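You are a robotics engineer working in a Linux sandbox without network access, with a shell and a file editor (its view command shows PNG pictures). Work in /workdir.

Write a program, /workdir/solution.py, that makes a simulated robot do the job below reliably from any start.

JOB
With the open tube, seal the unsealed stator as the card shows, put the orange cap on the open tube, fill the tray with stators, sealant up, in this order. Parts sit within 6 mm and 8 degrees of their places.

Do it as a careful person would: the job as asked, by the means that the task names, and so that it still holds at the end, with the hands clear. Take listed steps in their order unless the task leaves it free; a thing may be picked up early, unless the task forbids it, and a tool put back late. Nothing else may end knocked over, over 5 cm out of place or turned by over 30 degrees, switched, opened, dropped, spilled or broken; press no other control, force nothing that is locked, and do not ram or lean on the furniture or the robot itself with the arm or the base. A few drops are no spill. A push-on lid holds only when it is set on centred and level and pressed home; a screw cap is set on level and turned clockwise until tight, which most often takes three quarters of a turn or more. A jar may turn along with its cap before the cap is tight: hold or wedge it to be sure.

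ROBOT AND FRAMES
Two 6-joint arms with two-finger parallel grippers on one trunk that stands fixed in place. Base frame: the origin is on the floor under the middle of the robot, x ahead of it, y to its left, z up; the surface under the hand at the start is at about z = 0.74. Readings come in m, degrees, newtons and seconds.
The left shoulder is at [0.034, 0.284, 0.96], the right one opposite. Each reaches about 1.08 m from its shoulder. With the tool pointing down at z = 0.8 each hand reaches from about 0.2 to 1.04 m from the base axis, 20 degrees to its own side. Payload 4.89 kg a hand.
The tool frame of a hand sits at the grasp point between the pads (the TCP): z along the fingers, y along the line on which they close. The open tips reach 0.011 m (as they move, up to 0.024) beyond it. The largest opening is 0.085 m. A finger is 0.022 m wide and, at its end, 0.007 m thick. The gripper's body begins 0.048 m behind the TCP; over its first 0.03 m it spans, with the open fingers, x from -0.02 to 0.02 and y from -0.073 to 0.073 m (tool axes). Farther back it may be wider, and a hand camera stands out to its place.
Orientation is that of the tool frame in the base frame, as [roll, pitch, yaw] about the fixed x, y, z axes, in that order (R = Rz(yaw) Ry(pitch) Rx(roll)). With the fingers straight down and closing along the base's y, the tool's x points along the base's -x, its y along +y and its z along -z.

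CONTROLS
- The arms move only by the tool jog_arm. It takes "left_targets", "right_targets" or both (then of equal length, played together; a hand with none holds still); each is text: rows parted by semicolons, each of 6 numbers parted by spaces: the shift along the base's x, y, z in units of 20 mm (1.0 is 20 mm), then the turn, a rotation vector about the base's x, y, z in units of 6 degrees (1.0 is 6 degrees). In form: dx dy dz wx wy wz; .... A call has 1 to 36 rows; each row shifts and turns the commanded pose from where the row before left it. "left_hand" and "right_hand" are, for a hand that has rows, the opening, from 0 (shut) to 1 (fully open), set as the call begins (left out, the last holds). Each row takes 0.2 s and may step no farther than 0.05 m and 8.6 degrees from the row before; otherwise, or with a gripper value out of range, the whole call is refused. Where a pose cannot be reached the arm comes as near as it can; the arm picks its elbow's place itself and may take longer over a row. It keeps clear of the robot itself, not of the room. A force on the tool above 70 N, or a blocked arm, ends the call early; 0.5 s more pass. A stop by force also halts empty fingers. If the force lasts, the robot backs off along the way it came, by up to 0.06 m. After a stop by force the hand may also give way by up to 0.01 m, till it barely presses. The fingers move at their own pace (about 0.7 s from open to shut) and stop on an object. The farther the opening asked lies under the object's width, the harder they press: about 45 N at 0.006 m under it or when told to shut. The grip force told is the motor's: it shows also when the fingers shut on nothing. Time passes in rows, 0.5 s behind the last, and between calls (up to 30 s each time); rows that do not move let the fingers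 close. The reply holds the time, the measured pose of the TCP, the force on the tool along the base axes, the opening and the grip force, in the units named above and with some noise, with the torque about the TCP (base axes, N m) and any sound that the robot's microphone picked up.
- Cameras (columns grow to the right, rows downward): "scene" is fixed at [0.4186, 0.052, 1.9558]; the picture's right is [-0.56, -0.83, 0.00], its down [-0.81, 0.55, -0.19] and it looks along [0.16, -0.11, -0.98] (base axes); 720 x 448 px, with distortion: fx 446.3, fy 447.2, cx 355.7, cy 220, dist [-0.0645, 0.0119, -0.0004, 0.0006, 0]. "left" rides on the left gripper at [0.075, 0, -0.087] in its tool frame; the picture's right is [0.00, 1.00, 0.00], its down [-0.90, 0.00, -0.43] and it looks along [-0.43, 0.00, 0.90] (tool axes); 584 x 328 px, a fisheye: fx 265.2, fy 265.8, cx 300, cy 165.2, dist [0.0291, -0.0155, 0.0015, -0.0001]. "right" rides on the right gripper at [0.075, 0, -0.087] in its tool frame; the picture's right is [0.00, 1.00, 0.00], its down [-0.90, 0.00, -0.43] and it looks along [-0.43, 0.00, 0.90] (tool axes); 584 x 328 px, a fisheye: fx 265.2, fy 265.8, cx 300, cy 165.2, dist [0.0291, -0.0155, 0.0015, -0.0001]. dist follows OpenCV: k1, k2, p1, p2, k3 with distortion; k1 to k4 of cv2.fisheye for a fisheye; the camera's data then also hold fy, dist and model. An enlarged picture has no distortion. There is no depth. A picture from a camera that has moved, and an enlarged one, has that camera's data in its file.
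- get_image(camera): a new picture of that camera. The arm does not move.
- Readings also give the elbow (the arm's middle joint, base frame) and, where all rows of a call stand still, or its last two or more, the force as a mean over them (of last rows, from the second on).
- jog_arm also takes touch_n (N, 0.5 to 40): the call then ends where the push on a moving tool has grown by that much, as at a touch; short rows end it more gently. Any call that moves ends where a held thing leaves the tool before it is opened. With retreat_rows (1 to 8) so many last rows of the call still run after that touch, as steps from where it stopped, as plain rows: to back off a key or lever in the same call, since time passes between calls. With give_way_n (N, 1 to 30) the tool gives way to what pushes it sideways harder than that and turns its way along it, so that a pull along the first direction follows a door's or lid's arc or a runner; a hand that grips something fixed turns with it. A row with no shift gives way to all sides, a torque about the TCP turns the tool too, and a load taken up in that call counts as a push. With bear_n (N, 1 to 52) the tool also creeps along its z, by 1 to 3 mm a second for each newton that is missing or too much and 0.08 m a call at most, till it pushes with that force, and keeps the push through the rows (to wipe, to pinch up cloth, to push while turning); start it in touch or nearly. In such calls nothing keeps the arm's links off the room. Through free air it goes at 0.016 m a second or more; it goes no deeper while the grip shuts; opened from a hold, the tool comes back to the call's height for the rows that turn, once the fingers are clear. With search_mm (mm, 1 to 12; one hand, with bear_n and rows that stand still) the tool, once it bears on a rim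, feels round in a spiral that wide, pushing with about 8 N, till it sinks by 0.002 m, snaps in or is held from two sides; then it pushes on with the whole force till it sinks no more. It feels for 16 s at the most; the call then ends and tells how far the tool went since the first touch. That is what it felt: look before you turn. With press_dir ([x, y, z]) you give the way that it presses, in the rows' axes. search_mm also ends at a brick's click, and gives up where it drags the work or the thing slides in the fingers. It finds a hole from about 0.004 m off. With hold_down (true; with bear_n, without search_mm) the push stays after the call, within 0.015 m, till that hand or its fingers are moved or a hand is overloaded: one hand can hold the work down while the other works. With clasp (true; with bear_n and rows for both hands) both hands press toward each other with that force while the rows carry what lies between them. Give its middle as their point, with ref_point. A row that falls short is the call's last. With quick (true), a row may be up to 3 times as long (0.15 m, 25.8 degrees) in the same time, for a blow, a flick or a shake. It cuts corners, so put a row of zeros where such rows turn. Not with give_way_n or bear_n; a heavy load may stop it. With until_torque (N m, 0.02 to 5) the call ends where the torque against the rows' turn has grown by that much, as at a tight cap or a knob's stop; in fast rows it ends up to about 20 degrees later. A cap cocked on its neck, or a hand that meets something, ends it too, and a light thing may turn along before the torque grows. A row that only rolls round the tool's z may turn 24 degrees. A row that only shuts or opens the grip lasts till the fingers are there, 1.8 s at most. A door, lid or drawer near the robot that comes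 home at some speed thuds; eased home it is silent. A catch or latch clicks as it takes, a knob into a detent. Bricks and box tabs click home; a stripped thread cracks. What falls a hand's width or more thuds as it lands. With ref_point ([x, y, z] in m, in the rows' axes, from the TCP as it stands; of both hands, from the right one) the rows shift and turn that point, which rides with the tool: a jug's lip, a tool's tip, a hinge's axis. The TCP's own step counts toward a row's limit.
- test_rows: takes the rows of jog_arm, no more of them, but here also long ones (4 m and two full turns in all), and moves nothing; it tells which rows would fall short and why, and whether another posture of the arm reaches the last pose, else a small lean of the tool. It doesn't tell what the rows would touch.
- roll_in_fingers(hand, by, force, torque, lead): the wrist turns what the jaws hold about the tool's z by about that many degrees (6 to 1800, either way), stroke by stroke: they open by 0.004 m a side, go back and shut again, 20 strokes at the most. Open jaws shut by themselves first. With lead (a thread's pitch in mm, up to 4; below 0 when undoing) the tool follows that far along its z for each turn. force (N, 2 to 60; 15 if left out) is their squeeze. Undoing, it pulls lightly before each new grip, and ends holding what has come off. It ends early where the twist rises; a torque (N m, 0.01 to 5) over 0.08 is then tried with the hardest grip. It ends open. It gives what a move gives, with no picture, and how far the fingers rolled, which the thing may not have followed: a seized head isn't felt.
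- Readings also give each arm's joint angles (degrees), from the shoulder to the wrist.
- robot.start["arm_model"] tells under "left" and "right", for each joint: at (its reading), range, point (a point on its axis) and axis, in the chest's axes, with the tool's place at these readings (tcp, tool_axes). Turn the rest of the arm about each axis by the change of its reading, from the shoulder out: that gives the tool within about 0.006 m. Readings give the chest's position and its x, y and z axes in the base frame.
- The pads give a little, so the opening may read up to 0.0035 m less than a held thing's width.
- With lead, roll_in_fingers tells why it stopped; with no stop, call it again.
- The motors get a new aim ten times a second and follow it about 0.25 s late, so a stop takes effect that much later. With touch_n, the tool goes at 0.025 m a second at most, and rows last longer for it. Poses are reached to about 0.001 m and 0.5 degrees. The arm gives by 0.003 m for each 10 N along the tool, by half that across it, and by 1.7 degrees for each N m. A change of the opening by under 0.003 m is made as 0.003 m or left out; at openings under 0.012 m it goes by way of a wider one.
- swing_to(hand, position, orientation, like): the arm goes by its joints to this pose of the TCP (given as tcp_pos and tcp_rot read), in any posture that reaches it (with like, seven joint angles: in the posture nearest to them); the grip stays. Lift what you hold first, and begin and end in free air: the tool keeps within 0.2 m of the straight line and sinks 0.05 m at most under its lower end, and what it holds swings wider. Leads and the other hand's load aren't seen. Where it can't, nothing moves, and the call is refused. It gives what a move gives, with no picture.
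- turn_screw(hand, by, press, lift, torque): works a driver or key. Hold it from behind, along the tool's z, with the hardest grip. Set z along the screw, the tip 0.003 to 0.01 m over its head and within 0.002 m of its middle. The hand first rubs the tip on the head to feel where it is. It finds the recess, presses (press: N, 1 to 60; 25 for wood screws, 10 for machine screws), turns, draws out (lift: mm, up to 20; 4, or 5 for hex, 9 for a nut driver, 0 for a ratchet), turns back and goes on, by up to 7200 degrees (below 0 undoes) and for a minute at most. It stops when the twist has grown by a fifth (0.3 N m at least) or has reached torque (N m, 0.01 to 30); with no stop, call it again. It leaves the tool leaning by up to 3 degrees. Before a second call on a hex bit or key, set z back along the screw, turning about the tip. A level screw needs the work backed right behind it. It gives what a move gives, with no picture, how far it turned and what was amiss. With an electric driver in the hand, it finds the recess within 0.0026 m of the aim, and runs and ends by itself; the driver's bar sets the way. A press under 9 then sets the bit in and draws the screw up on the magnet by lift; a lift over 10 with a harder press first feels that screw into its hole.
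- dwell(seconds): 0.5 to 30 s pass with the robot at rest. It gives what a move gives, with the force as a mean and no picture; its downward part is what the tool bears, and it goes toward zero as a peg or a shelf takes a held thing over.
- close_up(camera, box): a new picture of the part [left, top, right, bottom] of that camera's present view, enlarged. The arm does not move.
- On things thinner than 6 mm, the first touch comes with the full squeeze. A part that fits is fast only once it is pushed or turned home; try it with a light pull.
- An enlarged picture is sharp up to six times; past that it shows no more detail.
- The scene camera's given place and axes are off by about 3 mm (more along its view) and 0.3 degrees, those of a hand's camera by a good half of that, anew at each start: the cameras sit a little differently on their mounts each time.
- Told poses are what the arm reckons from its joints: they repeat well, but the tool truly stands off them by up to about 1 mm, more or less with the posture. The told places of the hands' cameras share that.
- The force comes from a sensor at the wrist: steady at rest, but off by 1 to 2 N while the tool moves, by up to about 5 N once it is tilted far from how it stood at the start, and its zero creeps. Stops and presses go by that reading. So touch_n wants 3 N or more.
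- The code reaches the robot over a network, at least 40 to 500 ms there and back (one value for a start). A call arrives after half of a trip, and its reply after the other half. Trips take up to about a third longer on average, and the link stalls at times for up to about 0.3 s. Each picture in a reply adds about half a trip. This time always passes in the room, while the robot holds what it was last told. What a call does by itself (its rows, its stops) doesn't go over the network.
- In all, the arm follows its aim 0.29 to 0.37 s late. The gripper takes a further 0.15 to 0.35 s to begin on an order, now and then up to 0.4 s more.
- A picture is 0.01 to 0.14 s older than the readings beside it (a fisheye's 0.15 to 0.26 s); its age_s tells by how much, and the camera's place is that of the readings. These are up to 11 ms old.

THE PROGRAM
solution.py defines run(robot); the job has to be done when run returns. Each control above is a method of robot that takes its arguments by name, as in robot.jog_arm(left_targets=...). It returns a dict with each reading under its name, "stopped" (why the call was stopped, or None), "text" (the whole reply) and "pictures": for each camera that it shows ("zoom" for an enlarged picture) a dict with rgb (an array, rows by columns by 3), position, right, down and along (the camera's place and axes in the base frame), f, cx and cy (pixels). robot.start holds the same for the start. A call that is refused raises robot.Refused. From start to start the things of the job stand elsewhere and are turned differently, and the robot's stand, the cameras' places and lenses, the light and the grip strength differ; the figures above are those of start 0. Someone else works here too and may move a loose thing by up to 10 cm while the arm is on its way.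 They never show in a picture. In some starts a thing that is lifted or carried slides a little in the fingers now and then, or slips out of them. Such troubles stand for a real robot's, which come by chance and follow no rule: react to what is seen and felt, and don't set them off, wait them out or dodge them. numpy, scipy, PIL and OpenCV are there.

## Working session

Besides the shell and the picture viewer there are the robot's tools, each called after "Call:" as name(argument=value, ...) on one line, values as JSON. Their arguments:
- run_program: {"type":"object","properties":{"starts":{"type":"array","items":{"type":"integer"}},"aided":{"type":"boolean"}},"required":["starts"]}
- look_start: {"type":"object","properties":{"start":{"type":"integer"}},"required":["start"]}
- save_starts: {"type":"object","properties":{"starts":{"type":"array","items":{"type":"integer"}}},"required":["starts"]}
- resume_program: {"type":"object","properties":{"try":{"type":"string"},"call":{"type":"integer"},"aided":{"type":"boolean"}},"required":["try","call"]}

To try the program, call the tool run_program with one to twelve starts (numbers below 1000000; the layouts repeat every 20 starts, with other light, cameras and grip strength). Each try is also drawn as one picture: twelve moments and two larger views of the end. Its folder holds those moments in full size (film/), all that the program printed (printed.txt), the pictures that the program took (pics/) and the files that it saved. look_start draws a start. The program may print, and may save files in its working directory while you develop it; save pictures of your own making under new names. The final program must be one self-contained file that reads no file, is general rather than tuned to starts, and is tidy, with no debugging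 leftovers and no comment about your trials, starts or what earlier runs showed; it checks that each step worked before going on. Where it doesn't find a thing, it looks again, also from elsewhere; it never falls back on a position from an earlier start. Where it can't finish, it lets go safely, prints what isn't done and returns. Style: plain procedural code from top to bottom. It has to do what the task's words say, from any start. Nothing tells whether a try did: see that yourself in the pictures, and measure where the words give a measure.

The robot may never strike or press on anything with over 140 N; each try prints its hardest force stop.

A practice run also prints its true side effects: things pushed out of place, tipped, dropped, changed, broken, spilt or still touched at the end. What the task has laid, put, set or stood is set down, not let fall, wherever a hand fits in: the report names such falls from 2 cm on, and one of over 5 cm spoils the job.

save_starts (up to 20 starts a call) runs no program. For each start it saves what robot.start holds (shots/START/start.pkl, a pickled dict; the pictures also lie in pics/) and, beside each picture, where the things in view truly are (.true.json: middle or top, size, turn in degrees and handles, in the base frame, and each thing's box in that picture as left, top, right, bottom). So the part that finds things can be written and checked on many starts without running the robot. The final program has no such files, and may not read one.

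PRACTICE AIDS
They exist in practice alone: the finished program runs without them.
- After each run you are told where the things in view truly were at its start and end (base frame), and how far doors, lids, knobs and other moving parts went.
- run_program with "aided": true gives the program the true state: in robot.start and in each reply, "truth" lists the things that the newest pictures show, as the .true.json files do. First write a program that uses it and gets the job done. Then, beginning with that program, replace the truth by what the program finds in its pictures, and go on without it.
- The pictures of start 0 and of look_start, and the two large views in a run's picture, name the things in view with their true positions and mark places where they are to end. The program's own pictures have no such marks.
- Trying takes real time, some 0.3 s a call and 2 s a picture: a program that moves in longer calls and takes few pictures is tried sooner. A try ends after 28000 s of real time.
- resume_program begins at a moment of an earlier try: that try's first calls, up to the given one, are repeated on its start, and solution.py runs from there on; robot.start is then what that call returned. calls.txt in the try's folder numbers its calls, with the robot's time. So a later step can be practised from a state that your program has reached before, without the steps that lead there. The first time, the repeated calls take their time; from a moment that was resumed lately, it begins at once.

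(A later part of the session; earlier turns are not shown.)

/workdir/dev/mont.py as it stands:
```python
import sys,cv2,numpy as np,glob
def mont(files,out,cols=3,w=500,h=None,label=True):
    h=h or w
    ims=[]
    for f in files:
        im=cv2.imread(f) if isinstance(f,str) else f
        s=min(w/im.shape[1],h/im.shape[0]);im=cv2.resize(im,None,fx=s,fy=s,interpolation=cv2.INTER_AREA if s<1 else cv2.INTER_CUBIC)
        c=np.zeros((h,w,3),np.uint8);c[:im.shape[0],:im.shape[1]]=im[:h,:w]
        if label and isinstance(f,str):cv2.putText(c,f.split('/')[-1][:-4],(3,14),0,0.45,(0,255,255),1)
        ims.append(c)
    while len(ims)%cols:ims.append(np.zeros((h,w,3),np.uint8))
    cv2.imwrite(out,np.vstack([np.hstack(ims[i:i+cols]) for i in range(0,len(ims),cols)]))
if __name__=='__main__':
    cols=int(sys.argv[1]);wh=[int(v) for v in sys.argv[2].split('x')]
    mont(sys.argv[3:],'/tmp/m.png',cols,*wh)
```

```bash
cd /workdir; for s in 23 27 38 24 28 37 45 46; do echo "== $s"; python - <<E
import re
L=open('runs/027_start$s/log.txt').read().split('\n')
for i,l in enumerate(L):
    l=l.replace('; the commanded pose now lies on the row\'s line, as far along as the tool got','').replace('the force on the tool changed by as much as was asked','touch').replace('stopped in ','')
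    t=l.split(' ')[1] if ' ' in l else ''
    w=re.search(r' w([\d.]+)',l);z=re.search(r'\[[-\d.]+, [-\d.]+, ([\d.]+)\] F',l)
    odd=l.startswith('MOVED') or (t in('grip','lift','carry') and not .078<float(w[1])<.0805) or (t!='down' and w and not l.endswith('[]')) or (t=='down' and not .772<float(z[1])<.779)
    if odd: print(i,l[:260])
E
done
```

```text
== 23
73 210.2 at [0.4955, -0.5986, 0.7687] F[0.3, 0.1, 0.5] M[-0.01, 0.06, 0.02] w0.0851 g0.0 ['the right forearm leant on something, up to 47 N', 'hardest press of base, trunk or arm so far: 33 N', 'stops so far: 1']
74 212.1 grip [0.4956, -0.5997, 0.7684] F[0.1, -0.1, 2.6] M[-0.1, 0.05, -0.01] w0.08 g29.7 ['the right forearm leant on something, up to 24 N', 'hardest press of base, trunk or arm so far: 33 N', 'stops so far: 1']
75 213.3 lift [0.4948, -0.5988, 0.815] F[0.4, -0.1, -0.3] M[0.03, 0.08, 0.01] w0.0692 g0.7 ['the right forearm leant on something, up to 4 N', 'hardest press of base, trunk or arm so far: 33 N', 'stops so far: 1', 'row 4 (right hand): the held thing left the tool
76 217.6 carry [0.8804, -0.1352, 0.8143] F[0.5, 0.0, -0.3] M[0.03, 0.05, 0.0] w0.0 g21.6 ['the right forearm leant on something, up to 4 N', 'hardest press of base, trunk or arm so far: 33 N', 'stops so far: 1']
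78 220.8 down [0.8803, -0.1354, 0.7704] F[0.8, 0.0, 0.3] M[0.02, 0.09, 0.04] w0.0 g21.0 ['hardest press of base, trunk or arm so far: 33 N', 'stops so far: 1']
79 224.3 up [0.8802, -0.1349, 0.8695] F[0.3, 0.0, -0.5] M[0.02, 0.05, 0.0] w0.0849 g0.1 ['hardest press of base, trunk or arm so far: 33 N', 'stops so far: 1']
80 227.8 hover [0.6677, -0.5442, 0.869] F[0.4, 0.4, -0.1] M[-0.03, 0.08, 0.03] w0.0851 g0.0 ['hardest press of base, trunk or arm so far: 33 N', 'stops so far: 1']
81 231.7 at [0.6673, -0.5436, 0.7682] F[0.3, -0.2, 0.4] M[0.05, 0.03, 0.02] w0.0851 g0.0 ['hardest press of base, trunk or arm so far: 33 N', 'stops so far: 1']
82 233.5 grip [0.6673, -0.5435, 0.7685] F[0.7, -0.3, 0.5] M[0.02, 0.03, 0.04] w0.0796 g29.6 ['hardest press of base, trunk or arm so far: 33 N', 'stops so far: 1']
83 235.0 lift [0.6679, -0.5439, 0.8144] F[0.4, -0.2, -2.4] M[0.05, 0.07, 0.0] w0.0796 g29.7 ['hardest press of base, trunk or arm so far: 33 N', 'stops so far: 1']
84 238.1 carry [0.8798, -0.2448, 0.8155] F[0.4, 0.0, -1.9] M[0.04, 0.04, 0.01] w0.0796 g29.7 ['hardest press of base, trunk or arm so far: 33 N', 'stops so far: 1']
86 243.7 up [0.8796, -0.2453, 0.8701] F[0.5, -0.2, -0.2] M[0.02, 0.11, -0.01] w0.0851 g0.0 ['hardest press of base, trunk or arm so far: 33 N', 'stops so far: 1']
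87 246.9 hover [0.4874, -0.1546, 0.8697] F[0.7, 0.1, 0.2] M[0.02, 0.09, 0.01] w0.0851 g0.0 ['hardest press of base, trunk or arm so far: 33 N', 'stops so far: 1']
88 250.8 at [0.487, -0.1549, 0.7674] F[0.3, 0.1, 0.5] M[0.02, 0.07, 0.0] w0.0851 g0.1 ['hardest press of base, trunk or arm so far: 33 N', 'stops so far: 1']
89 252.7 grip [0.487, -0.1549, 0.7677] F[-0.1, 0.1, 1.0] M[0.08, 0.11, 0.02] w0.08 g29.8 ['hardest press of base, trunk or arm so far: 33 N', 'stops so far: 1']
90 254.2 lift [0.4876, -0.1548, 0.8154] F[0.3, 0.1, -2.4] M[-0.01, 0.05, 0.0] w0.08 g30.0 ['hardest press of base, trunk or arm so far: 33 N', 'stops so far: 1']
91 256.4 carry [0.64, -0.1357, 0.8148] F[0.1, -0.1, -2.4] M[0.02, 0.0, 0.01] w0.08 g29.7 ['hardest press of base, trunk or arm so far: 33 N', 'stops so far: 1']
94 262.1 up [0.6403, -0.1348, 0.8701] F[0.5, 0.2, 0.0] M[-0.01, 0.08, 0.01] w0.0851 g0.1 ['hardest press of base, trunk or arm so far: 33 N', 'stops so far: 1']
== 27
22 78.5 grip [0.6672, 0.1802, 0.7682] F[0.1, 0.1, 0.6] M[-0.02, 0.02, 0.01] w0.0 g22.6 []
23 80.0 lift [0.6668, 0.1802, 0.8152] F[-0.7, 0.1, -0.8] M[-0.02, -0.1, 0.0] w0.0 g22.6 []
24 82.0 carry [0.6097, 0.0344, 0.8138] F[0.3, 0.8, 0.0] M[-0.11, 0.04, 0.0] w0.0 g22.7 []
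26 85.0 down [0.6099, 0.0354, 0.7694] F[-0.2, 0.1, -0.1] M[-0.02, -0.03, 0.01] w0.0 g22.4 []
56 169.9 down [0.4898, -0.2943, 0.7795] F[0.1, 0.5, -2.2] M[-0.08, 0.0, 0.01] w0.0796 g31.2 ["row 10 (right hand): touch"]
61 182.9 lift [0.5357, -0.4471, 0.8145] F[-0.2, -0.2, -0.2] M[0.01, -0.03, -0.01] w0.0692 g0.1 ['row 4 (right hand): the held thing left the tool; the commanded pose is now the measured one']
62 186.3 carry [0.7305, -0.0751, 0.8147] F[0.2, -0.2, 0.0] M[0.02, 0.03, 0.0] w0.0 g24.5 []
64 189.5 down [0.7297, -0.0755, 0.7685] F[0.3, 0.2, -0.1] M[-0.03, 0.05, 0.01] w0.0 g24.5 []
79 230.9 down [0.7305, -0.2951, 0.7816] F[0.4, 0.0, -2.2] M[-0.01, 0.05, 0.01] w0.08 g30.7 ["row 10 (right hand): touch"]
== 38
55 167.7 down [0.7596, -0.3453, 0.7831] F[0.0, -0.1, -1.2] M[0.05, 0.01, 0.0] w0.0796 g44.0 ["row 10 (right hand): touch"]
63 185.4 down [0.6404, -0.3448, 0.7826] F[-1.3, 1.1, 4.1] M[-0.21, 0.21, -0.11] w0.0801 g43.2 ["row 10 (right hand): touch"]
70 203.1 down [0.8809, -0.3452, 0.7834] F[-4.3, 1.8, 9.3] M[-0.51, -0.06, -0.17] w0.0801 g43.3 ["row 10 (right hand): touch"]
76 219.2 carry [0.5979, -0.5181, 0.8147] F[0.0, -0.4, -0.2] M[0.06, 0.0, 0.01] w0.0141 g1.9 ['row 5 (right hand): the held thing left the tool; the commanded pose is now the measured one']
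78 225.5 down [0.6624, -0.4079, 0.7966] F[-0.1, -0.4, 0.5] M[0.04, -0.01, 0.0] w0.0 g35.4 ["row 28 (right hand): touch"]
85 246.8 down [0.8804, -0.2358, 0.7811] F[0.0, -0.5, -0.9] M[0.06, 0.0, 0.0] w0.0801 g43.2 ["row 10 (right hand): touch"]
93 266.3 down [0.8807, -0.1257, 0.7827] F[-0.3, 0.7, -0.8] M[-0.15, -0.02, -0.03] w0.0801 g43.5 ["row 9 (right hand): touch"]
== 24
55 169.9 down [0.5401, -0.2453, 0.7822] F[0.0, 1.6, 2.3] M[-0.31, 0.04, 0.0] w0.0796 g27.6 ["row 10 (right hand): touch"]
59 181.3 grip [0.557, -0.3972, 0.7678] F[-0.4, 0.3, 0.7] M[-0.05, -0.04, 0.02] w0.0 g22.0 []
60 182.9 lift [0.5564, -0.397, 0.8148] F[-0.4, 0.0, 0.2] M[-0.02, -0.04, -0.01] w0.0 g22.3 []
61 185.0 carry [0.6597, -0.2445, 0.8146] F[0.0, 0.0, 0.5] M[-0.01, -0.01, -0.01] w0.0 g22.5 []
63 188.4 down [0.66, -0.2455, 0.769] F[-0.3, 0.1, 0.6] M[-0.05, -0.03, 0.02] w0.0 g22.1 []
78 227.8 down [0.7801, -0.2452, 0.7818] F[-0.1, 0.5, -2.3] M[-0.08, -0.03, 0.01] w0.08 g28.2 ["row 9 (right hand): touch"]
== 28
5 40.9 hover [0.4518, 0.3536, 0.871] F[0.6, 0.5, -0.1] M[-0.09, 0.07, -0.02] w0.0853 g0.0 ['hardest press of base, trunk or arm so far: 230 N', 'stops so far: 1']
6 45.6 at [0.4519, 0.3529, 0.7681] F[1.0, 0.9, 1.1] M[-0.14, 0.13, -0.01] w0.0853 g0.1 ['hardest press of base, trunk or arm so far: 230 N', 'stops so far: 1']
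7 47.8 grip [0.4519, 0.3528, 0.7684] F[0.6, 1.2, 4.7] M[-0.07, 0.15, -0.04] w0.0799 g28.7 ['hardest press of base, trunk or arm so far: 230 N', 'stops so far: 1']
8 49.5 lift [0.4522, 0.3527, 0.8143] F[0.3, 0.6, -2.1] M[-0.1, 0.02, -0.03] w0.0799 g28.6 ['hardest press of base, trunk or arm so far: 230 N', 'stops so far: 1']
9 53.5 carry [0.8797, 0.0747, 0.8153] F[0.9, 1.5, -1.3] M[-0.23, 0.13, -0.04] w0.0799 g28.9 ['hardest press of base, trunk or arm so far: 230 N', 'stops so far: 1']
11 60.1 up [0.8803, 0.0752, 0.87] F[0.7, 0.7, 0.3] M[-0.11, 0.08, -0.02] w0.0853 g0.0 ['hardest press of base, trunk or arm so far: 230 N', 'stops so far: 1']
12 63.4 hover [0.674, 0.3179, 0.8702] F[0.8, -0.3, 0.4] M[0.05, 0.1, 0.0] w0.0853 g0.1 ['hardest press of base, trunk or arm so far: 230 N', 'stops so far: 1']
13 68.1 at [0.675, 0.3177, 0.7684] F[0.4, 0.4, 0.6] M[-0.04, 0.05, 0.01] w0.0853 g0.1 ['hardest press of base, trunk or arm so far: 230 N', 'stops so far: 1']
14 70.5 grip [0.6749, 0.3175, 0.7688] F[0.7, -0.2, 0.3] M[0.08, 0.11, 0.01] w0.0797 g28.9 ['hardest press of base, trunk or arm so far: 230 N', 'stops so far: 1']
15 72.2 lift [0.6748, 0.3176, 0.8145] F[1.0, -0.3, -2.9] M[0.05, 0.14, -0.01] w0.0797 g28.4 ['hardest press of base, trunk or arm so far: 230 N', 'stops so far: 1']
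16 75.0 carry [0.6396, 0.0751, 0.8156] F[1.1, 0.1, 0.1] M[0.0, 0.15, 0.01] w0.0692 g0.0 ['hardest press of base, trunk or arm so far: 230 N', 'stops so far: 1', 'row 9 (left hand): the held thing left the tool; the commanded pose is now the measured one']
18 77.8 down [0.6403, 0.075, 0.7868] F[1.1, -0.2, 1.5] M[0.02, 0.13, 0.01] w0.0 g23.7 ['hardest press of base, trunk or arm so far: 230 N', 'stops so far: 1', "row 8 (left hand): touch"]
19 82.0 up [0.6392, 0.0754, 0.8708] F[1.2, -0.5, 0.2] M[0.08, 0.17, 0.0] w0.0853 g0.0 ['hardest press of base, trunk or arm so far: 230 N', 'stops so far: 1']
20 85.1 hover [0.8022, 0.3701, 0.8694] F[0.9, 0.0, 0.3] M[-0.01, 0.09, -0.01] w0.0853 g0.0 ['hardest press of base, trunk or arm so far: 230 N', 'stops so far: 1']
21 90.0 at [0.8015, 0.3705, 0.768] F[0.7, -0.4, 0.8] M[0.05, 0.1, 0.01] w0.0848 g0.0 ['hardest press of base, trunk or arm so far: 230 N', 'stops so far: 1']
22 92.2 grip [0.8015, 0.3705, 0.7683] F[0.3, 0.2, 1.1] M[0.07, 0.09, 0.03] w0.0799 g28.7 ['hardest press of base, trunk or arm so far: 230 N', 'stops so far: 1']
23 94.0 lift [0.802, 0.3711, 0.8145] F[0.8, 0.9, -2.3] M[-0.12, 0.1, 0.0] w0.0799 g29.0 ['hardest press of base, trunk or arm so far: 230 N', 'stops so far: 1']
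24 96.5 carry [0.8803, 0.185, 0.8156] F[0.9, 0.7, -1.6] M[-0.09, 0.13, 0.01] w0.0799 g28.7 ['hardest press of base, trunk or arm so far: 230 N', 'stops so far: 1']
26 102.8 up [0.8805, 0.1854, 0.8691] F[1.6, 0.5, -0.1] M[-0.08, 0.21, 0.01] w0.0853 g0.1 ['hardest press of base, trunk or arm so far: 230 N', 'stops so far: 1']
27 106.7 hover [0.5343, 0.5325, 0.8704] F[2.0, -0.2, -0.3] M[0.03, 0.27, 0.01] w0.0853 g0.1 ['hardest press of base, trunk or arm so far: 230 N', 'stops so far: 1']
28 111.7 at [0.5351, 0.532, 0.7681] F[1.5, 0.6, 0.5] M[-0.07, 0.2, 0.02] w0.0853 g0.0 ['hardest press of base, trunk or arm so far: 230 N', 'stops so far: 1']
29 113.9 grip [0.5351, 0.5319, 0.7683] F[0.7, 0.6, 4.4] M[-0.25, 0.12, 0.0] w0.0799 g29.2 ['hardest press of base, trunk or arm so far: 230 N', 'stops so far: 1']
30 115.6 lift [0.5348, 0.5318, 0.8147] F[0.9, 0.5, -2.7] M[-0.07, 0.12, 0.0] w0.0799 g28.9 ['hardest press of base, trunk or arm so far: 230 N', 'stops so far: 1']
31 119.5 carry [0.7598, 0.0757, 0.8146] F[0.6, 0.9, -1.9] M[-0.13, 0.08, 0.01] w0.0799 g28.5 ['hardest press of base, trunk or arm so far: 230 N', 'stops so far: 1']
34 126.8 up [0.7599, 0.0757, 0.8704] F[1.3, 0.1, -1.1] M[-0.01, 0.17, 0.0] w0.0853 g0.0 ['hardest press of base, trunk or arm so far: 230 N', 'stops so far: 1']
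35 129.9 hover [0.5636, 0.3388, 0.8703] F[1.5, 0.7, 0.6] M[-0.09, 0.19, 0.01] w0.0853 g0.1 ['hardest press of base, trunk or arm so far: 230 N', 'stops so far: 1']
36 134.6 at [0.5648, 0.3393, 0.7682] F[1.2, -0.1, 0.5] M[0.02, 0.16, 0.0] w0.0853 g0.1 ['hardest press of base, trunk or arm so far: 230 N', 'stops so far: 1']
37 136.9 grip [0.5647, 0.3391, 0.7685] F[1.5, -0.3, 0.5] M[0.05, 0.22, 0.01] w0.0799 g28.8 ['hardest press of base, trunk or arm so far: 230 N', 'stops so far: 1']
38 138.7 lift [0.5641, 0.3398, 0.8145] F[1.3, -0.2, -2.8] M[0.04, 0.19, -0.01] w0.0799 g28.5 ['hardest press of base, trunk or arm so far: 230 N', 'stops so far: 1']
39 141.0 carry [0.6395, 0.1838, 0.8147] F[1.4, 1.7, -1.9] M[-0.24, 0.2, 0.01] w0.0799 g29.0 ['hardest press of base, trunk or arm so far: 230 N', 'stops so far: 1']
40 143.8 down [0.6411, 0.1847, 0.7825] F[0.4, -0.1, 0.7] M[0.05, 0.15, 0.02] w0.0799 g28.2 ['hardest press of base, trunk or arm so far: 230 N', 'stops so far: 1', "row 10 (left hand): touch"]
41 147.3 up [0.6403, 0.185, 0.8703] F[1.0, 0.7, -0.1] M[-0.1, 0.12, -0.02] w0.0853 g0.0 ['hardest press of base, trunk or arm so far: 230 N', 'stops so far: 1']
42 151.1 hover [0.8093, 0.5304, 0.8704] F[1.0, 0.3, 0.3] M[-0.05, 0.13, 0.0] w0.0853 g0.0 ['hardest press of base, trunk or arm so far: 230 N', 'stops so far: 1']
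43 155.8 at [0.8091, 0.53, 0.7676] F[0.7, 0.5, 0.6] M[-0.07, 0.09, 0.0] w0.0853 g0.1 ['hardest press of base, trunk or arm so far: 230 N', 'stops so far: 1']
44 158.2 grip [0.809, 0.5299, 0.768] F[0.4, 0.1, 1.1] M[0.04, 0.13, 0.02] w0.0799 g28.8 ['hardest press of base, trunk or arm so far: 230 N', 'stops so far: 1']
45 159.9 lift [0.8089, 0.5298, 0.8147] F[1.1, 0.7, -2.7] M[-0.09, 0.15, -0.01] w0.0799 g28.6 ['hardest press of base, trunk or arm so far: 230 N', 'stops so far: 1']
46 163.0 carry [0.7603, 0.1855, 0.8146] F[1.6, 0.4, -2.1] M[-0.05, 0.23, 0.0] w0.0799 g29.4 ['hardest press of base, trunk or arm so far: 230 N', 'stops so far: 1']
49 169.9 up [0.7597, 0.1861, 0.8721] F[1.0, 0.3, -0.9] M[-0.03, 0.13, -0.01] w0.0853 g0.1 ['hardest press of base, trunk or arm so far: 230 N', 'stops so far: 1']
50 176.4 hover [0.4767, -0.2442, 0.87] F[0.0, -0.1, -0.5] M[0.02, 0.0, 0.01] w0.0853 g0.0 ['hardest press of base, trunk or arm so far: 230 N', 'stops so far: 1']
51 181.2 at [0.4772, -0.244, 0.7682] F[0.2, 0.1, 0.0] M[-0.01, 0.03, -0.01] w0.0853 g0.0 ['hardest press of base, trunk or arm so far: 230 N', 'stops so far: 1']
52 183.4 grip [0.4772, -0.244, 0.7684] F[0.5, -0.2, -0.3] M[0.0, 0.09, -0.02] w0.0799 g28.3 ['hardest press of base, trunk or arm so far: 230 N', 'stops so far: 1']
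53 185.2 lift [0.4765, -0.2438, 0.8146] F[0.0, -0.1, -2.6] M[0.01, 0.02, -0.02] w0.0799 g28.6 ['hardest press of base, trunk or arm so far: 230 N', 'stops so far: 1']
54 187.5 carry [0.6401, -0.1448, 0.815] F[-0.1, 0.4, -2.6] M[-0.06, 0.0, -0.03] w0.0799 g28.6 ['hardest press of base, trunk or arm so far: 230 N', 'stops so far: 1']
56 193.8 up [0.6396, -0.1452, 0.8703] F[0.3, 0.0, -0.6] M[0.02, 0.06, -0.03] w0.0853 g0.1 ['hardest press of base, trunk or arm so far: 230 N', 'stops so far: 1']
57 196.2 hover [0.5938, -0.3123, 0.8697] F[0.0, 0.5, -0.5] M[-0.06, 0.01, 0.01] w0.0853 g0.1 ['hardest press of base, trunk or arm so far: 230 N', 'stops so far: 1']
58 201.0 at [0.5944, -0.3124, 0.7679] F[0.3, 0.1, -0.6] M[0.0, 0.08, 0.0] w0.0853 g0.1 ['hardest press of base, trunk or arm so far: 230 N', 'stops so far: 1']
59 203.2 grip [0.5944, -0.3124, 0.7682] F[-0.4, 0.4, -0.8] M[-0.01, 0.01, 0.0] w0.0799 g29.0 ['hardest press of base, trunk or arm so far: 230 N', 'stops so far: 1']
60 205.0 lift [0.5943, -0.3122, 0.8152] F[0.0, 0.1, -2.9] M[0.02, 0.03, 0.0] w0.0799 g28.6 ['hardest press of base, trunk or arm so far: 230 N', 'stops so far: 1']
61 208.2 carry [0.7599, -0.0348, 0.8145] F[-0.2, 0.1, -2.9] M[0.0, 0.01, -0.02] w0.0799 g28.5 ['hardest press of base, trunk or arm so far: 230 N', 'stops so far: 1']
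64 215.1 up [0.7594, -0.0357, 0.8695] F[-0.4, 0.1, -0.9] M[0.0, -0.03, -0.01] w0.0853 g0.1 ['hardest press of base, trunk or arm so far: 230 N', 'stops so far: 1']
65 218.5 hover [0.8624, -0.399, 0.87] F[0.0, 0.2, -0.7] M[-0.02, 0.04, 0.0] w0.0853 g0.0 ['hardest press of base, trunk or arm so far: 230 N', 'stops so far: 1']
66 223.2 at [0.8618, -0.3994, 0.768] F[0.1, 0.6, -0.5] M[-0.08, 0.03, -0.02] w0.0853 g0.0 ['hardest press of base, trunk or arm so far: 230 N', 'stops so far: 1']
67 225.4 grip [0.8618, -0.3993, 0.7683] F[-0.7, 0.6, 0.1] M[-0.15, 0.02, 0.0] w0.0799 g29.2 ['hardest press of base, trunk or arm so far: 230 N', 'stops so far: 1']
68 227.1 lift [0.8617, -0.3989, 0.8149] F[-0.2, 0.3, -3.2] M[-0.02, 0.02, -0.02] w0.0799 g29.0 ['hardest press of base, trunk or arm so far: 230 N', 'stops so far: 1']
69 229.8 carry [0.7604, -0.1447, 0.8145] F[0.1, 0.1, -3.1] M[0.01, 0.03, -0.01] w0.0799 g28.5 ['hardest press of base, trunk or arm so far: 230 N', 'stops so far: 1']
70 232.6 down [0.7604, -0.1444, 0.7827] F[0.1, 0.4, -2.4] M[-0.03, 0.02, 0.0] w0.0799 g28.1 ['hardest press of base, trunk or arm so far: 230 N', 'stops so far: 1', "row 10 (right hand): touch"]
< truncated lines 103-107 >
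....5, 0.4, -1.0] M[-0.05, -0.06, -0.01] w0.0 g23.4 ['the right forearm leant on something, up to 37 N', 'hardest press of base, trunk or arm so far: 230 N', 'stops so far: 5', 'row 3 (right hand): the arm was blocked (for
76 252.5 carry [0.8797, -0.0358, 0.8155] F[-0.6, 0.0, -0.8] M[0.02, -0.07, -0.01] w0.0 g23.9 ['the right forearm leant on something, up to 10 N', 'hardest press of base, trunk or arm so far: 230 N', 'stops so far: 5']
78 256.2 down [0.8799, -0.035, 0.7683] F[-0.5, 0.6, -0.6] M[-0.06, -0.07, -0.01] w0.0 g23.8 ['hardest press of base, trunk or arm so far: 230 N', 'stops so far: 5']
79 260.3 up [0.8798, -0.0355, 0.8703] F[-0.3, 0.2, -1.1] M[-0.02, -0.05, -0.03] w0.0853 g0.1 ['hardest press of base, trunk or arm so far: 230 N', 'stops so far: 5']
80 263.8 hover [0.7356, -0.4287, 0.8705] F[-0.1, 0.2, -0.3] M[0.0, 0.02, 0.0] w0.0848 g0.0 ['hardest press of base, trunk or arm so far: 230 N', 'stops so far: 5']
81 268.5 at [0.7359, -0.4297, 0.7677] F[-0.2, 0.2, -0.4] M[-0.02, -0.01, -0.01] w0.0848 g0.0 ['hardest press of base, trunk or arm so far: 230 N', 'stops so far: 5']
82 270.9 grip [0.7359, -0.4295, 0.768] F[-0.4, -0.1, -0.7] M[-0.05, -0.05, -0.01] w0.0797 g28.6 ['hardest press of base, trunk or arm so far: 230 N', 'stops so far: 5']
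83 272.6 lift [0.7359, -0.4291, 0.8147] F[0.0, 0.0, -3.2] M[0.0, 0.02, -0.01] w0.0797 g28.5 ['hardest press of base, trunk or arm so far: 230 N', 'stops so far: 5']
84 276.2 carry [0.6406, -0.0353, 0.8146] F[-0.1, 0.0, -3.1] M[-0.02, -0.01, 0.0] w0.0797 g28.1 ['hardest press of base, trunk or arm so far: 230 N', 'stops so far: 5']
86 282.8 up [0.6404, -0.0347, 0.8701] F[0.1, 0.0, -0.7] M[0.01, 0.03, -0.02] w0.0853 g0.1 ['hardest press of base, trunk or arm so far: 230 N', 'stops so far: 5']
87 285.6 hover [0.4896, -0.0164, 0.8698] F[0.1, 0.1, -0.8] M[0.01, 0.05, -0.01] w0.0853 g0.1 ['hardest press of base, trunk or arm so far: 230 N', 'stops so far: 5']
88 290.3 at [0.4898, -0.0163, 0.7683] F[0.4, 0.4, -0.2] M[-0.04, 0.09, 0.01] w0.0853 g0.1 ['hardest press of base, trunk or arm so far: 230 N', 'stops so far: 5']
89 292.6 grip [0.4898, -0.0164, 0.7686] F[-0.2, -0.6, 0.1] M[0.0, 0.02, -0.02] w0.0799 g28.1 ['hardest press of base, trunk or arm so far: 230 N', 'stops so far: 5']
90 294.3 lift [0.4891, -0.0154, 0.8145] F[0.0, -0.1, -3.4] M[0.02, 0.05, -0.03] w0.0799 g28.8 ['hardest press of base, trunk or arm so far: 230 N', 'stops so far: 5']
91 296.3 carry [0.6807, -0.0787, 0.815] F[-0.1, -0.1, -0.9] M[0.01, 0.01, -0.03] w0.0384 g1.8 ['hardest press of base, trunk or arm so far: 230 N', 'stops so far: 5', 'row 6 (right hand): the held thing left the tool; the commanded pose is now the measured one']
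93 301.0 down [0.7509, -0.1019, 0.7996] F[0.6, 0.0, -0.4] M[0.02, 0.09, 0.01] w0.0 g20.2 ['hardest press of base, trunk or arm so far: 230 N', 'stops so far: 5', "row 18 (right hand): touch"]
94 305.2 up [0.8787, -0.1456, 0.8703] F[-0.1, 0.4, -1.0] M[-0.07, 0.01, -0.01] w0.0848 g0.2 ['hardest press of base, trunk or arm so far: 230 N', 'stops so far: 5']
== 37
5 39.3 hover [0.4508, 0.3449, 0.8704] F[0.2, 0.2, 1.0] M[-0.02, 0.05, 0.02] w0.0853 g0.0 ['stops so far: 1']
6 43.8 at [0.4507, 0.3448, 0.768] F[0.0, 0.4, 1.0] M[-0.04, 0.01, 0.02] w0.0853 g0.0 ['stops so far: 1']
7 45.8 grip [0.4506, 0.3447, 0.7683] F[0.5, 0.1, 1.2] M[0.01, 0.01, 0.0] w0.0799 g36.6 ['stops so far: 1']
8 47.5 lift [0.4508, 0.3449, 0.8147] F[-0.1, -0.5, -1.5] M[0.06, -0.01, 0.0] w0.0799 g36.3 ['stops so far: 1']
9 49.9 carry [0.5902, 0.1856, 0.8154] F[-0.2, 0.6, -1.6] M[-0.09, -0.02, 0.0] w0.0799 g36.9 ['stops so far: 1']
11 56.1 up [0.5894, 0.1851, 0.871] F[0.4, 0.6, 0.6] M[-0.08, 0.06, 0.01] w0.0853 g0.1 ['stops so far: 1']
12 58.6 hover [0.6586, 0.3162, 0.87] F[0.3, -0.1, 0.9] M[0.02, 0.05, 0.02] w0.0853 g0.1 ['stops so far: 1']
13 63.3 at [0.6579, 0.3159, 0.768] F[0.4, 0.3, 1.2] M[-0.03, 0.07, 0.03] w0.0853 g0.0 ['stops so far: 1']
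14 65.3 grip [0.6578, 0.3159, 0.7683] F[0.3, -0.2, 1.0] M[0.02, 0.05, 0.05] w0.0797 g36.2 ['stops so far: 1']
15 67.0 lift [0.6576, 0.3158, 0.8153] F[0.5, 0.4, -1.8] M[-0.03, 0.06, 0.01] w0.0797 g36.5 ['stops so far: 1']
16 69.7 carry [0.5899, 0.0755, 0.8149] F[0.2, 0.0, -1.3] M[0.02, 0.04, 0.02] w0.0797 g36.6 ['stops so far: 1']
19 76.5 up [0.5899, 0.0747, 0.8698] F[0.5, 0.4, 0.6] M[-0.05, 0.08, 0.0] w0.0853 g0.1 ['stops so far: 1']
20 79.7 hover [0.8485, 0.3353, 0.8698] F[1.0, -0.1, 0.8] M[0.05, 0.16, 0.03] w0.0853 g0.1 ['stops so far: 1']
21 84.7 at [0.8482, 0.3353, 0.7677] F[0.1, -0.1, 1.2] M[0.03, 0.04, 0.0] w0.0853 g0.1 ['stops so far: 1']
22 86.9 grip [0.8483, 0.3354, 0.7681] F[0.2, -0.4, 1.3] M[-0.03, 0.02, -0.01] w0.0799 g37.1 ['stops so far: 1']
23 88.5 lift [0.8486, 0.3369, 0.8153] F[0.4, 0.7, -2.0] M[-0.07, 0.07, -0.01] w0.0799 g36.8 ['stops so far: 1']
24 91.4 carry [0.7099, 0.0746, 0.8153] F[1.0, -0.1, -1.4] M[0.02, 0.14, 0.01] w0.0799 g36.3 ['stops so far: 1']
26 97.7 up [0.71, 0.0747, 0.8702] F[0.0, -0.4, 0.7] M[0.04, -0.01, 0.01] w0.0853 g0.0 ['stops so far: 1']
27 101.6 hover [0.4538, 0.4959, 0.8703] F[0.4, -0.3, 1.0] M[0.06, 0.1, 0.01] w0.0853 g0.0 ['stops so far: 1']
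28 106.1 at [0.4536, 0.4965, 0.7683] F[0.3, -0.1, 0.7] M[0.0, 0.04, 0.02] w0.0853 g0.1 ['stops so far: 1']
29 108.3 grip [0.4535, 0.4964, 0.7686] F[0.1, -0.3, 1.2] M[-0.05, 0.1, 0.0] w0.0797 g36.4 ['stops so far: 1']
30 110.0 lift [0.4536, 0.4954, 0.8151] F[0.9, 0.1, -1.6] M[-0.02, 0.13, 0.01] w0.0797 g36.6 ['stops so far: 1']
31 114.2 carry [0.8305, 0.0756, 0.8142] F[0.6, -0.2, -1.4] M[0.05, 0.09, 0.02] w0.0797 g36.9 ['stops so far: 1']
34 121.1 up [0.8299, 0.0745, 0.8701] F[0.9, -0.1, 0.6] M[0.02, 0.13, 0.02] w0.0853 g0.1 ['stops so far: 1']
35 124.7 hover [0.6141, 0.4779, 0.8704] F[0.5, -0.4, 0.8] M[0.06, 0.09, 0.0] w0.0853 g0.1 ['stops so far: 1']
36 129.2 at [0.6133, 0.4777, 0.7683] F[0.7, -0.2, 1.1] M[0.02, 0.1, 0.01] w0.0853 g0.1 ['stops so far: 1']
37 131.5 grip [0.6134, 0.4777, 0.7687] F[0.6, -0.1, 1.5] M[-0.02, 0.07, 0.01] w0.0799 g36.8 ['stops so far: 1']
38 133.1 lift [0.6137, 0.4778, 0.8148] F[0.7, 0.4, -1.7] M[-0.05, 0.11, 0.01] w0.0799 g36.7 ['stops so far: 1']
39 136.0 carry [0.7102, 0.1851, 0.8148] F[0.7, -0.3, -1.7] M[0.04, 0.09, 0.02] w0.0799 g36.6 ['stops so far: 1']
40 138.7 down [0.7103, 0.1849, 0.7803] F[0.2, -0.1, -1.0] M[0.0, 0.02, 0.0] w0.0799 g36.4 ['stops so far: 1', "row 10 (left hand): touch"]
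41 142.0 up [0.7097, 0.1857, 0.8693] F[0.7, 0.2, 0.2] M[-0.02, 0.09, 0.0] w0.0853 g0.1 ['stops so far: 1']
42 145.5 hover [0.7364, 0.5214, 0.8706] F[0.0, 0.0, 0.4] M[0.03, 0.01, 0.0] w0.0853 g0.1 ['stops so far: 1']
43 150.1 at [0.7363, 0.5207, 0.7742] F[0.9, 0.2, 0.4] M[-0.01, 0.14, -0.01] w0.0853 g0.1 ['stops so far: 1', "row 7 (left hand): touch"]
44 152.3 grip [0.7363, 0.5203, 0.7745] F[1.0, 0.0, 1.1] M[0.03, 0.17, 0.0] w0.0 g27.8 ['stops so far: 1']
45 154.0 lift [0.7369, 0.5217, 0.8147] F[0.9, 0.0, 0.2] M[0.0, 0.13, 0.01] w0.0 g28.1 ['stops so far: 1']
46 157.1 carry [0.8298, 0.1846, 0.8147] F[0.6, 0.3, 0.6] M[-0.02, 0.08, 0.01] w0.0 g28.1 ['stops so far: 1']
48 160.7 down [0.8298, 0.1849, 0.7682] F[0.2, -0.3, 0.7] M[0.04, 0.02, 0.01] w0.0 g28.0 ['stops so far: 1']
49 164.6 up [0.8302, 0.1847, 0.8704] F[0.5, -0.1, 1.2] M[-0.01, 0.08, 0.01] w0.0853 g0.0 ['stops so far: 1']
50 171.6 hover [0.7577, -0.3099, 0.8698] F[-0.2, -0.3, 0.9] M[0.04, -0.03, 0.0] w0.0853 g0.1 ['stops so far: 1']
51 176.1 at [0.7583, -0.3101, 0.7683] F[-0.3, -0.2, 1.1] M[0.03, -0.06, 0.03] w0.0853 g0.0 ['stops so far: 1']
52 178.1 grip [0.7578, -0.3103, 0.7686] F[0.1, 0.0, 1.1] M[0.0, -0.03, 0.03] w0.0799 g36.6 ['stops so far: 1']
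53 179.8 lift [0.758, -0.3098, 0.8146] F[-0.5, -0.3, -1.6] M[0.04, -0.06, 0.01] w0.0799 g36.7 ['stops so far: 1']
54 182.7 carry [0.8296, -0.0348, 0.8153] F[-0.8, -0.6, -1.6] M[0.07, -0.13, 0.0] w0.0799 g36.5 ['stops so far: 1']
56 188.8 up [0.8306, -0.0356, 0.8701] F[-0.3, -0.2, 0.5] M[0.03, -0.06, 0.01] w0.0853 g0.1 ['stops so far: 1']
57 191.9 hover [0.6052, -0.2938, 0.8704] F[0.1, -0.7, 0.3] M[0.1, 0.01, 0.01] w0.0853 g0.1 ['stops so far: 1']
58 196.8 at [0.6064, -0.2946, 0.7685] F[0.1, -0.8, 1.0] M[0.11, 0.0, 0.02] w0.0853 g0.0 ['stops so far: 1']
59 199.0 grip [0.6064, -0.2946, 0.7688] F[0.5, -0.8, 1.2] M[0.13, 0.02, 0.02] w0.0797 g36.6 ['stops so far: 1']
60 200.6 lift [0.6057, -0.2941, 0.8144] F[0.2, -0.3, -1.9] M[0.05, 0.01, -0.01] w0.0797 g36.8 ['stops so far: 1']
61 203.3 carry [0.7099, -0.0348, 0.8148] F[-0.3, -0.8, -2.1] M[0.13, -0.06, 0.02] w0.0797 g36.4 ['stops so far: 1']
64 209.8 up [0.71, -0.0351, 0.8699] F[-0.3, 0.3, 0.1] M[-0.03, -0.05, 0.0] w0.0853 g0.0 ['stops so far: 1']
65 214.0 hover [0.6007, -0.4349, 0.87] F[-0.6, -0.4, 0.6] M[0.07, -0.11, 0.01] w0.0853 g0.0 ['the right forearm leant on something, up to 30 N', 'stops so far: 2', 'row 14 (right hand): the arm was blocked (forearm on something outside); the commanded pose is now
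66 217.5 at [0.5987, -0.4471, 0.8255] F[0.5, -0.5, 0.6] M[0.06, 0.04, 0.02] w0.0853 g0.1 ['the right forearm leant on something, up to 71 N', 'hardest press of base, trunk or arm so far: 62 N', 'stops so far: 4', 'row 5 (right hand): the arm was blocked; the comm
67 219.6 grip [0.598, -0.4459, 0.825] F[-0.1, -0.6, 0.7] M[0.09, -0.03, 0.01] w0.0 g19.5 ['the right forearm leant on something, up to 43 N', 'hardest press of base, trunk or arm so far: 62 N', 'stops so far: 4']
68 221.5 lift [0.5997, -0.4355, 0.8266] F[-0.1, -0.7, 0.0] M[0.1, -0.03, 0.01] w0.0 g19.0 ['the right forearm leant on something, up to 69 N', 'hardest press of base, trunk or arm so far: 68 N', 'stops so far: 5', 'row 2 (right hand): the arm was blocked (forearm
69 225.0 carry [0.5896, -0.0349, 0.8145] F[-0.4, -0.5, 0.2] M[0.07, -0.05, 0.01] w0.0 g19.6 ['hardest press of base, trunk or arm so far: 68 N', 'stops so far: 5']
71 228.6 down [0.5896, -0.0353, 0.7701] F[-0.2, -0.6, 1.0] M[0.08, -0.03, 0.02] w0.0 g19.2 ['hardest press of base, trunk or arm so far: 68 N', 'stops so far: 5']
72 232.6 up [0.5903, -0.035, 0.8697] F[-0.1, -0.1, -0.2] M[0.01, -0.01, -0.01] w0.0848 g0.1 ['hardest press of base, trunk or arm so far: 68 N', 'stops so far: 5']
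73 237.2 hover [0.4855, -0.4512, 0.8693] F[-0.2, -0.2, 0.5] M[0.04, -0.05, 0.0] w0.0848 g0.1 ['the right forearm leant on something, up to 47 N', 'hardest press of base, trunk or arm so far: 68 N', 'stops so far: 6', 'row 14 (right hand): the arm was blocked (for
74 243.2 at [0.4836, -0.4495, 0.8032] F[0.0, -0.2, 0.4] M[0.04, -0.03, 0.01] w0.0848 g0.0 ['the right forearm leant on something, up to 71 N', 'hardest press of base, trunk or arm so far: 68 N', 'stops so far: 8', 'row 10 (right hand): the arm was blocked (forear
75 245.8 grip [0.4836, -0.4495, 0.8032] F[-0.1, -0.1, 0.6] M[0.01, -0.03, 0.01] w0.0 g29.7 ['hardest press of base, trunk or arm so far: 68 N', 'stops so far: 8']
76 247.8 lift [0.483, -0.448, 0.8087] F[-0.3, -0.8, 0.1] M[0.12, -0.06, 0.02] w0.0 g29.5 ['the right forearm leant on something, up to 38 N', 'hardest press of base, trunk or arm so far: 68 N', 'stops so far: 9', 'row 3 (right hand): the arm was blocked (forearm 
77 251.1 carry [0.7103, -0.1449, 0.8147] F[-0.4, -0.6, 0.4] M[0.07, -0.08, 0.0] w0.0 g29.7 ['hardest press of base, trunk or arm so far: 68 N', 'stops so far: 9']
79 254.8 down [0.7102, -0.1451, 0.7686] F[-0.1, -0.6, 0.2] M[0.1, -0.02, 0.01] w0.0 g29.9 ['hardest press of base, trunk or arm so far: 68 N', 'stops so far: 9']
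80 258.7 up [0.7096, -0.1448, 0.8701] F[-0.2, -0.3, -0.2] M[0.05, -0.05, 0.0] w0.0853 g0.1 ['hardest press of base, trunk or arm so far: 68 N', 'stops so far: 9']
81 261.4 hover [0.4548, -0.2333, 0.8704] F[-0.5, 0.0, 0.2] M[0.01, -0.07, 0.01] w0.0853 g0.1 ['hardest press of base, trunk or arm so far: 68 N', 'stops so far: 9']
82 265.9 at [0.4553, -0.233, 0.7678] F[-0.1, 0.0, 0.2] M[0.01, -0.03, 0.02] w0.0853 g0.1 ['hardest press of base, trunk or arm so far: 68 N', 'stops so far: 9']
83 267.9 grip [0.4553, -0.233, 0.7681] F[0.2, 0.1, 0.3] M[-0.02, -0.04, 0.02] w0.0799 g35.8 ['hardest press of base, trunk or arm so far: 68 N', 'stops so far: 9']
84 269.6 lift [0.455, -0.233, 0.8151] F[-1.0, 0.1, -2.3] M[0.0, -0.15, 0.0] w0.0799 g35.9 ['hardest press of base, trunk or arm so far: 68 N', 'stops so far: 9']
85 272.8 carry [0.8305, -0.1451, 0.8149] F[-0.6, -0.3, -2.4] M[0.06, -0.09, 0.01] w0.0799 g36.7 ['hardest press of base, trunk or arm so far: 68 N', 'stops so far: 9']
86 275.5 down [0.8301, -0.1447, 0.7807] F[-0.4, 0.0, -2.0] M[0.02, -0.07, 0.0] w0.0799 g36.5 ['hardest press of base, trunk or arm so far: 68 N', 'stops so far: 9', "row 10 (right hand): touch"]
87 278.8 up [0.8298, -0.1455, 0.8699] F[-0.5, -0.2, 0.3] M[0.03, -0.09, 0.01] w0.0853 g0.1 ['hardest press of base, trunk or arm so far: 68 N', 'stops so far: 9']
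88 282.3 hover [0.4354, 0.0047, 0.8702] F[-0.3, -0.1, 0.7] M[0.03, -0.05, 0.02] w0.0853 g0.2 ['hardest press of base, trunk or arm so far: 68 N', 'stops so far: 9']
89 287.2 at [0.4359, 0.0035, 0.7678] F[-0.2, -0.7, 0.9] M[0.11, -0.05, 0.02] w0.0853 g0.1 ['hardest press of base, trunk or arm so far: 68 N', 'stops so far: 9']
90 289.6 grip [0.436, 0.0037, 0.7681] F[-0.4, -1.5, 4.2] M[0.36, 0.07, 0.03] w0.0799 g36.3 ['hardest press of base, trunk or arm so far: 68 N', 'stops so far: 9']
91 291.3 lift [0.4357, 0.0037, 0.815] F[-0.4, 0.1, -2.4] M[-0.01, -0.05, 0.0] w0.0799 g36.7 ['hardest press of base, trunk or arm so far: 68 N', 'stops so far: 9']
92 293.8 carry [0.5902, -0.145, 0.8151] F[-0.2, -0.1, -2.5] M[0.03, -0.03, 0.01] w0.0799 g36.7 ['hardest press of base, trunk or arm so far: 68 N', 'stops so far: 9']
95 300.2 up [0.5894, -0.145, 0.8702] F[-0.4, -0.2, -0.2] M[0.03, -0.06, -0.01] w0.0853 g0.0 ['hardest press of base, trunk or arm so far: 68 N', 'stops so far: 9']
== 45
51 156.0 at [0.5203, -0.4032, 0.775] F[0.1, 0.3, 0.8] M[-0.03, 0.03, 0.0] w0.0851 g0.1 ["row 7 (right hand): touch"]
52 158.3 grip [0.5203, -0.4028, 0.7753] F[0.0, 0.1, 0.3] M[0.0, 0.0, -0.02] w0.0 g16.0 []
53 159.6 lift [0.5201, -0.403, 0.815] F[0.3, 0.1, 0.2] M[0.01, 0.05, -0.04] w0.0 g16.3 []
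54 161.7 carry [0.6398, -0.2447, 0.8152] F[0.3, 0.6, 0.2] M[-0.08, 0.03, -0.03] w0.0 g15.8 []
56 164.9 down [0.6399, -0.245, 0.7692] F[0.0, 0.3, 0.5] M[-0.03, 0.0, 0.0] w0.0 g16.5 []
64 182.9 down [0.7602, -0.2446, 0.779] F[0.4, 2.1, -2.4] M[0.04, 0.06, 0.01] w0.08 g18.8 ["row 10 (right hand): touch"]
86 242.7 down [0.88, -0.2448, 0.7798] F[-0.2, 1.3, -2.1] M[0.0, -0.02, -0.02] w0.08 g19.1 ["row 10 (right hand): touch"]
== 46
33 108.4 down [0.66, 0.1346, 0.7798] F[0.4, 0.1, -2.6] M[-0.02, 0.06, 0.0] w0.0795 g33.6 ["row 10 (left hand): touch"]
55 172.5 down [0.54, -0.195, 0.7822] F[0.5, 0.6, -0.1] M[-0.1, 0.13, -0.03] w0.08 g33.6 ["row 10 (right hand): touch"]
63 190.5 down [0.6607, -0.1953, 0.7831] F[0.3, -0.1, -0.4] M[0.01, -0.02, 0.02] w0.08 g34.0 ["row 10 (right hand): touch"]
78 230.8 down [0.7804, -0.1953, 0.7829] F[-0.7, 1.2, -0.4] M[-0.18, 0.01, -0.03] w0.08 g34.0 ["row 10 (right hand): touch"]
```

```bash
cd /workdir; head -5 runs/027_start28/log.txt | cut -c1-330; head -5 runs/027_start37/log.txt | cut -c1-330 | tail -3; grep -h '^\[(' runs/027_start*/log.txt | awk -F'[][]' '{print $3 $4}' | awk -F, '{print $3 $4}' | sort | uniq -c; python dev/mont.py 2 720x448 runs/027_start28/film/09*.png runs/027_start37/film/08*.png $(ls runs/027_start37/pics/*right.png | sed -n 2,3p)
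```

```text
2.5 survey [0.7713, 0.2701, 1.049] F[1.2, -0.3, -1.0] M[0.06, 0.26, 0.0] w0.0853 g0.0 []
6.0 survey [0.7704, -0.3699, 1.0495] F[0.6, -0.2, 0.3] M[0.01, 0.07, -0.04] w0.0853 g0.0 []
9.3 survey [0.5111, 0.27, 1.0495] F[2.6, -0.3, 0.1] M[0.09, 0.38, -0.01] w0.0853 g0.0 []
12.4 survey [0.5108, -0.3707, 1.0494] F[1.1, -0.6, 0.2] M[0.09, 0.13, -0.07] w0.0853 g0.1 []
18.9 trayview [0.719, 0.0202, 1.041] F[0.6, -0.4, 0.1] M[0.05, 0.09, -0.01] w0.0853 g0.0 []
8.6 survey [0.5117, 0.2709, 1.0494] F[0.6, -0.2, 1.6] M[0.06, -0.05, 0.02] w0.0853 g0.1 []
11.6 survey [0.5113, -0.3702, 1.0493] F[0.8, -1.0, 0.6] M[0.1, 0.0, -0.03] w0.0853 g0.1 []
17.7 trayview [0.6689, 0.0194, 1.0408] F[-0.1, -0.7, 0.5] M[0.09, -0.07, 0.0] w0.0853 g0.1 []
      1  0.754 0)
      4  0.798 0)
      8  0.799 0)
      2  0.799 1)
     20  0.8 0)
      3  0.8 1)
      2  0.801 0)
```

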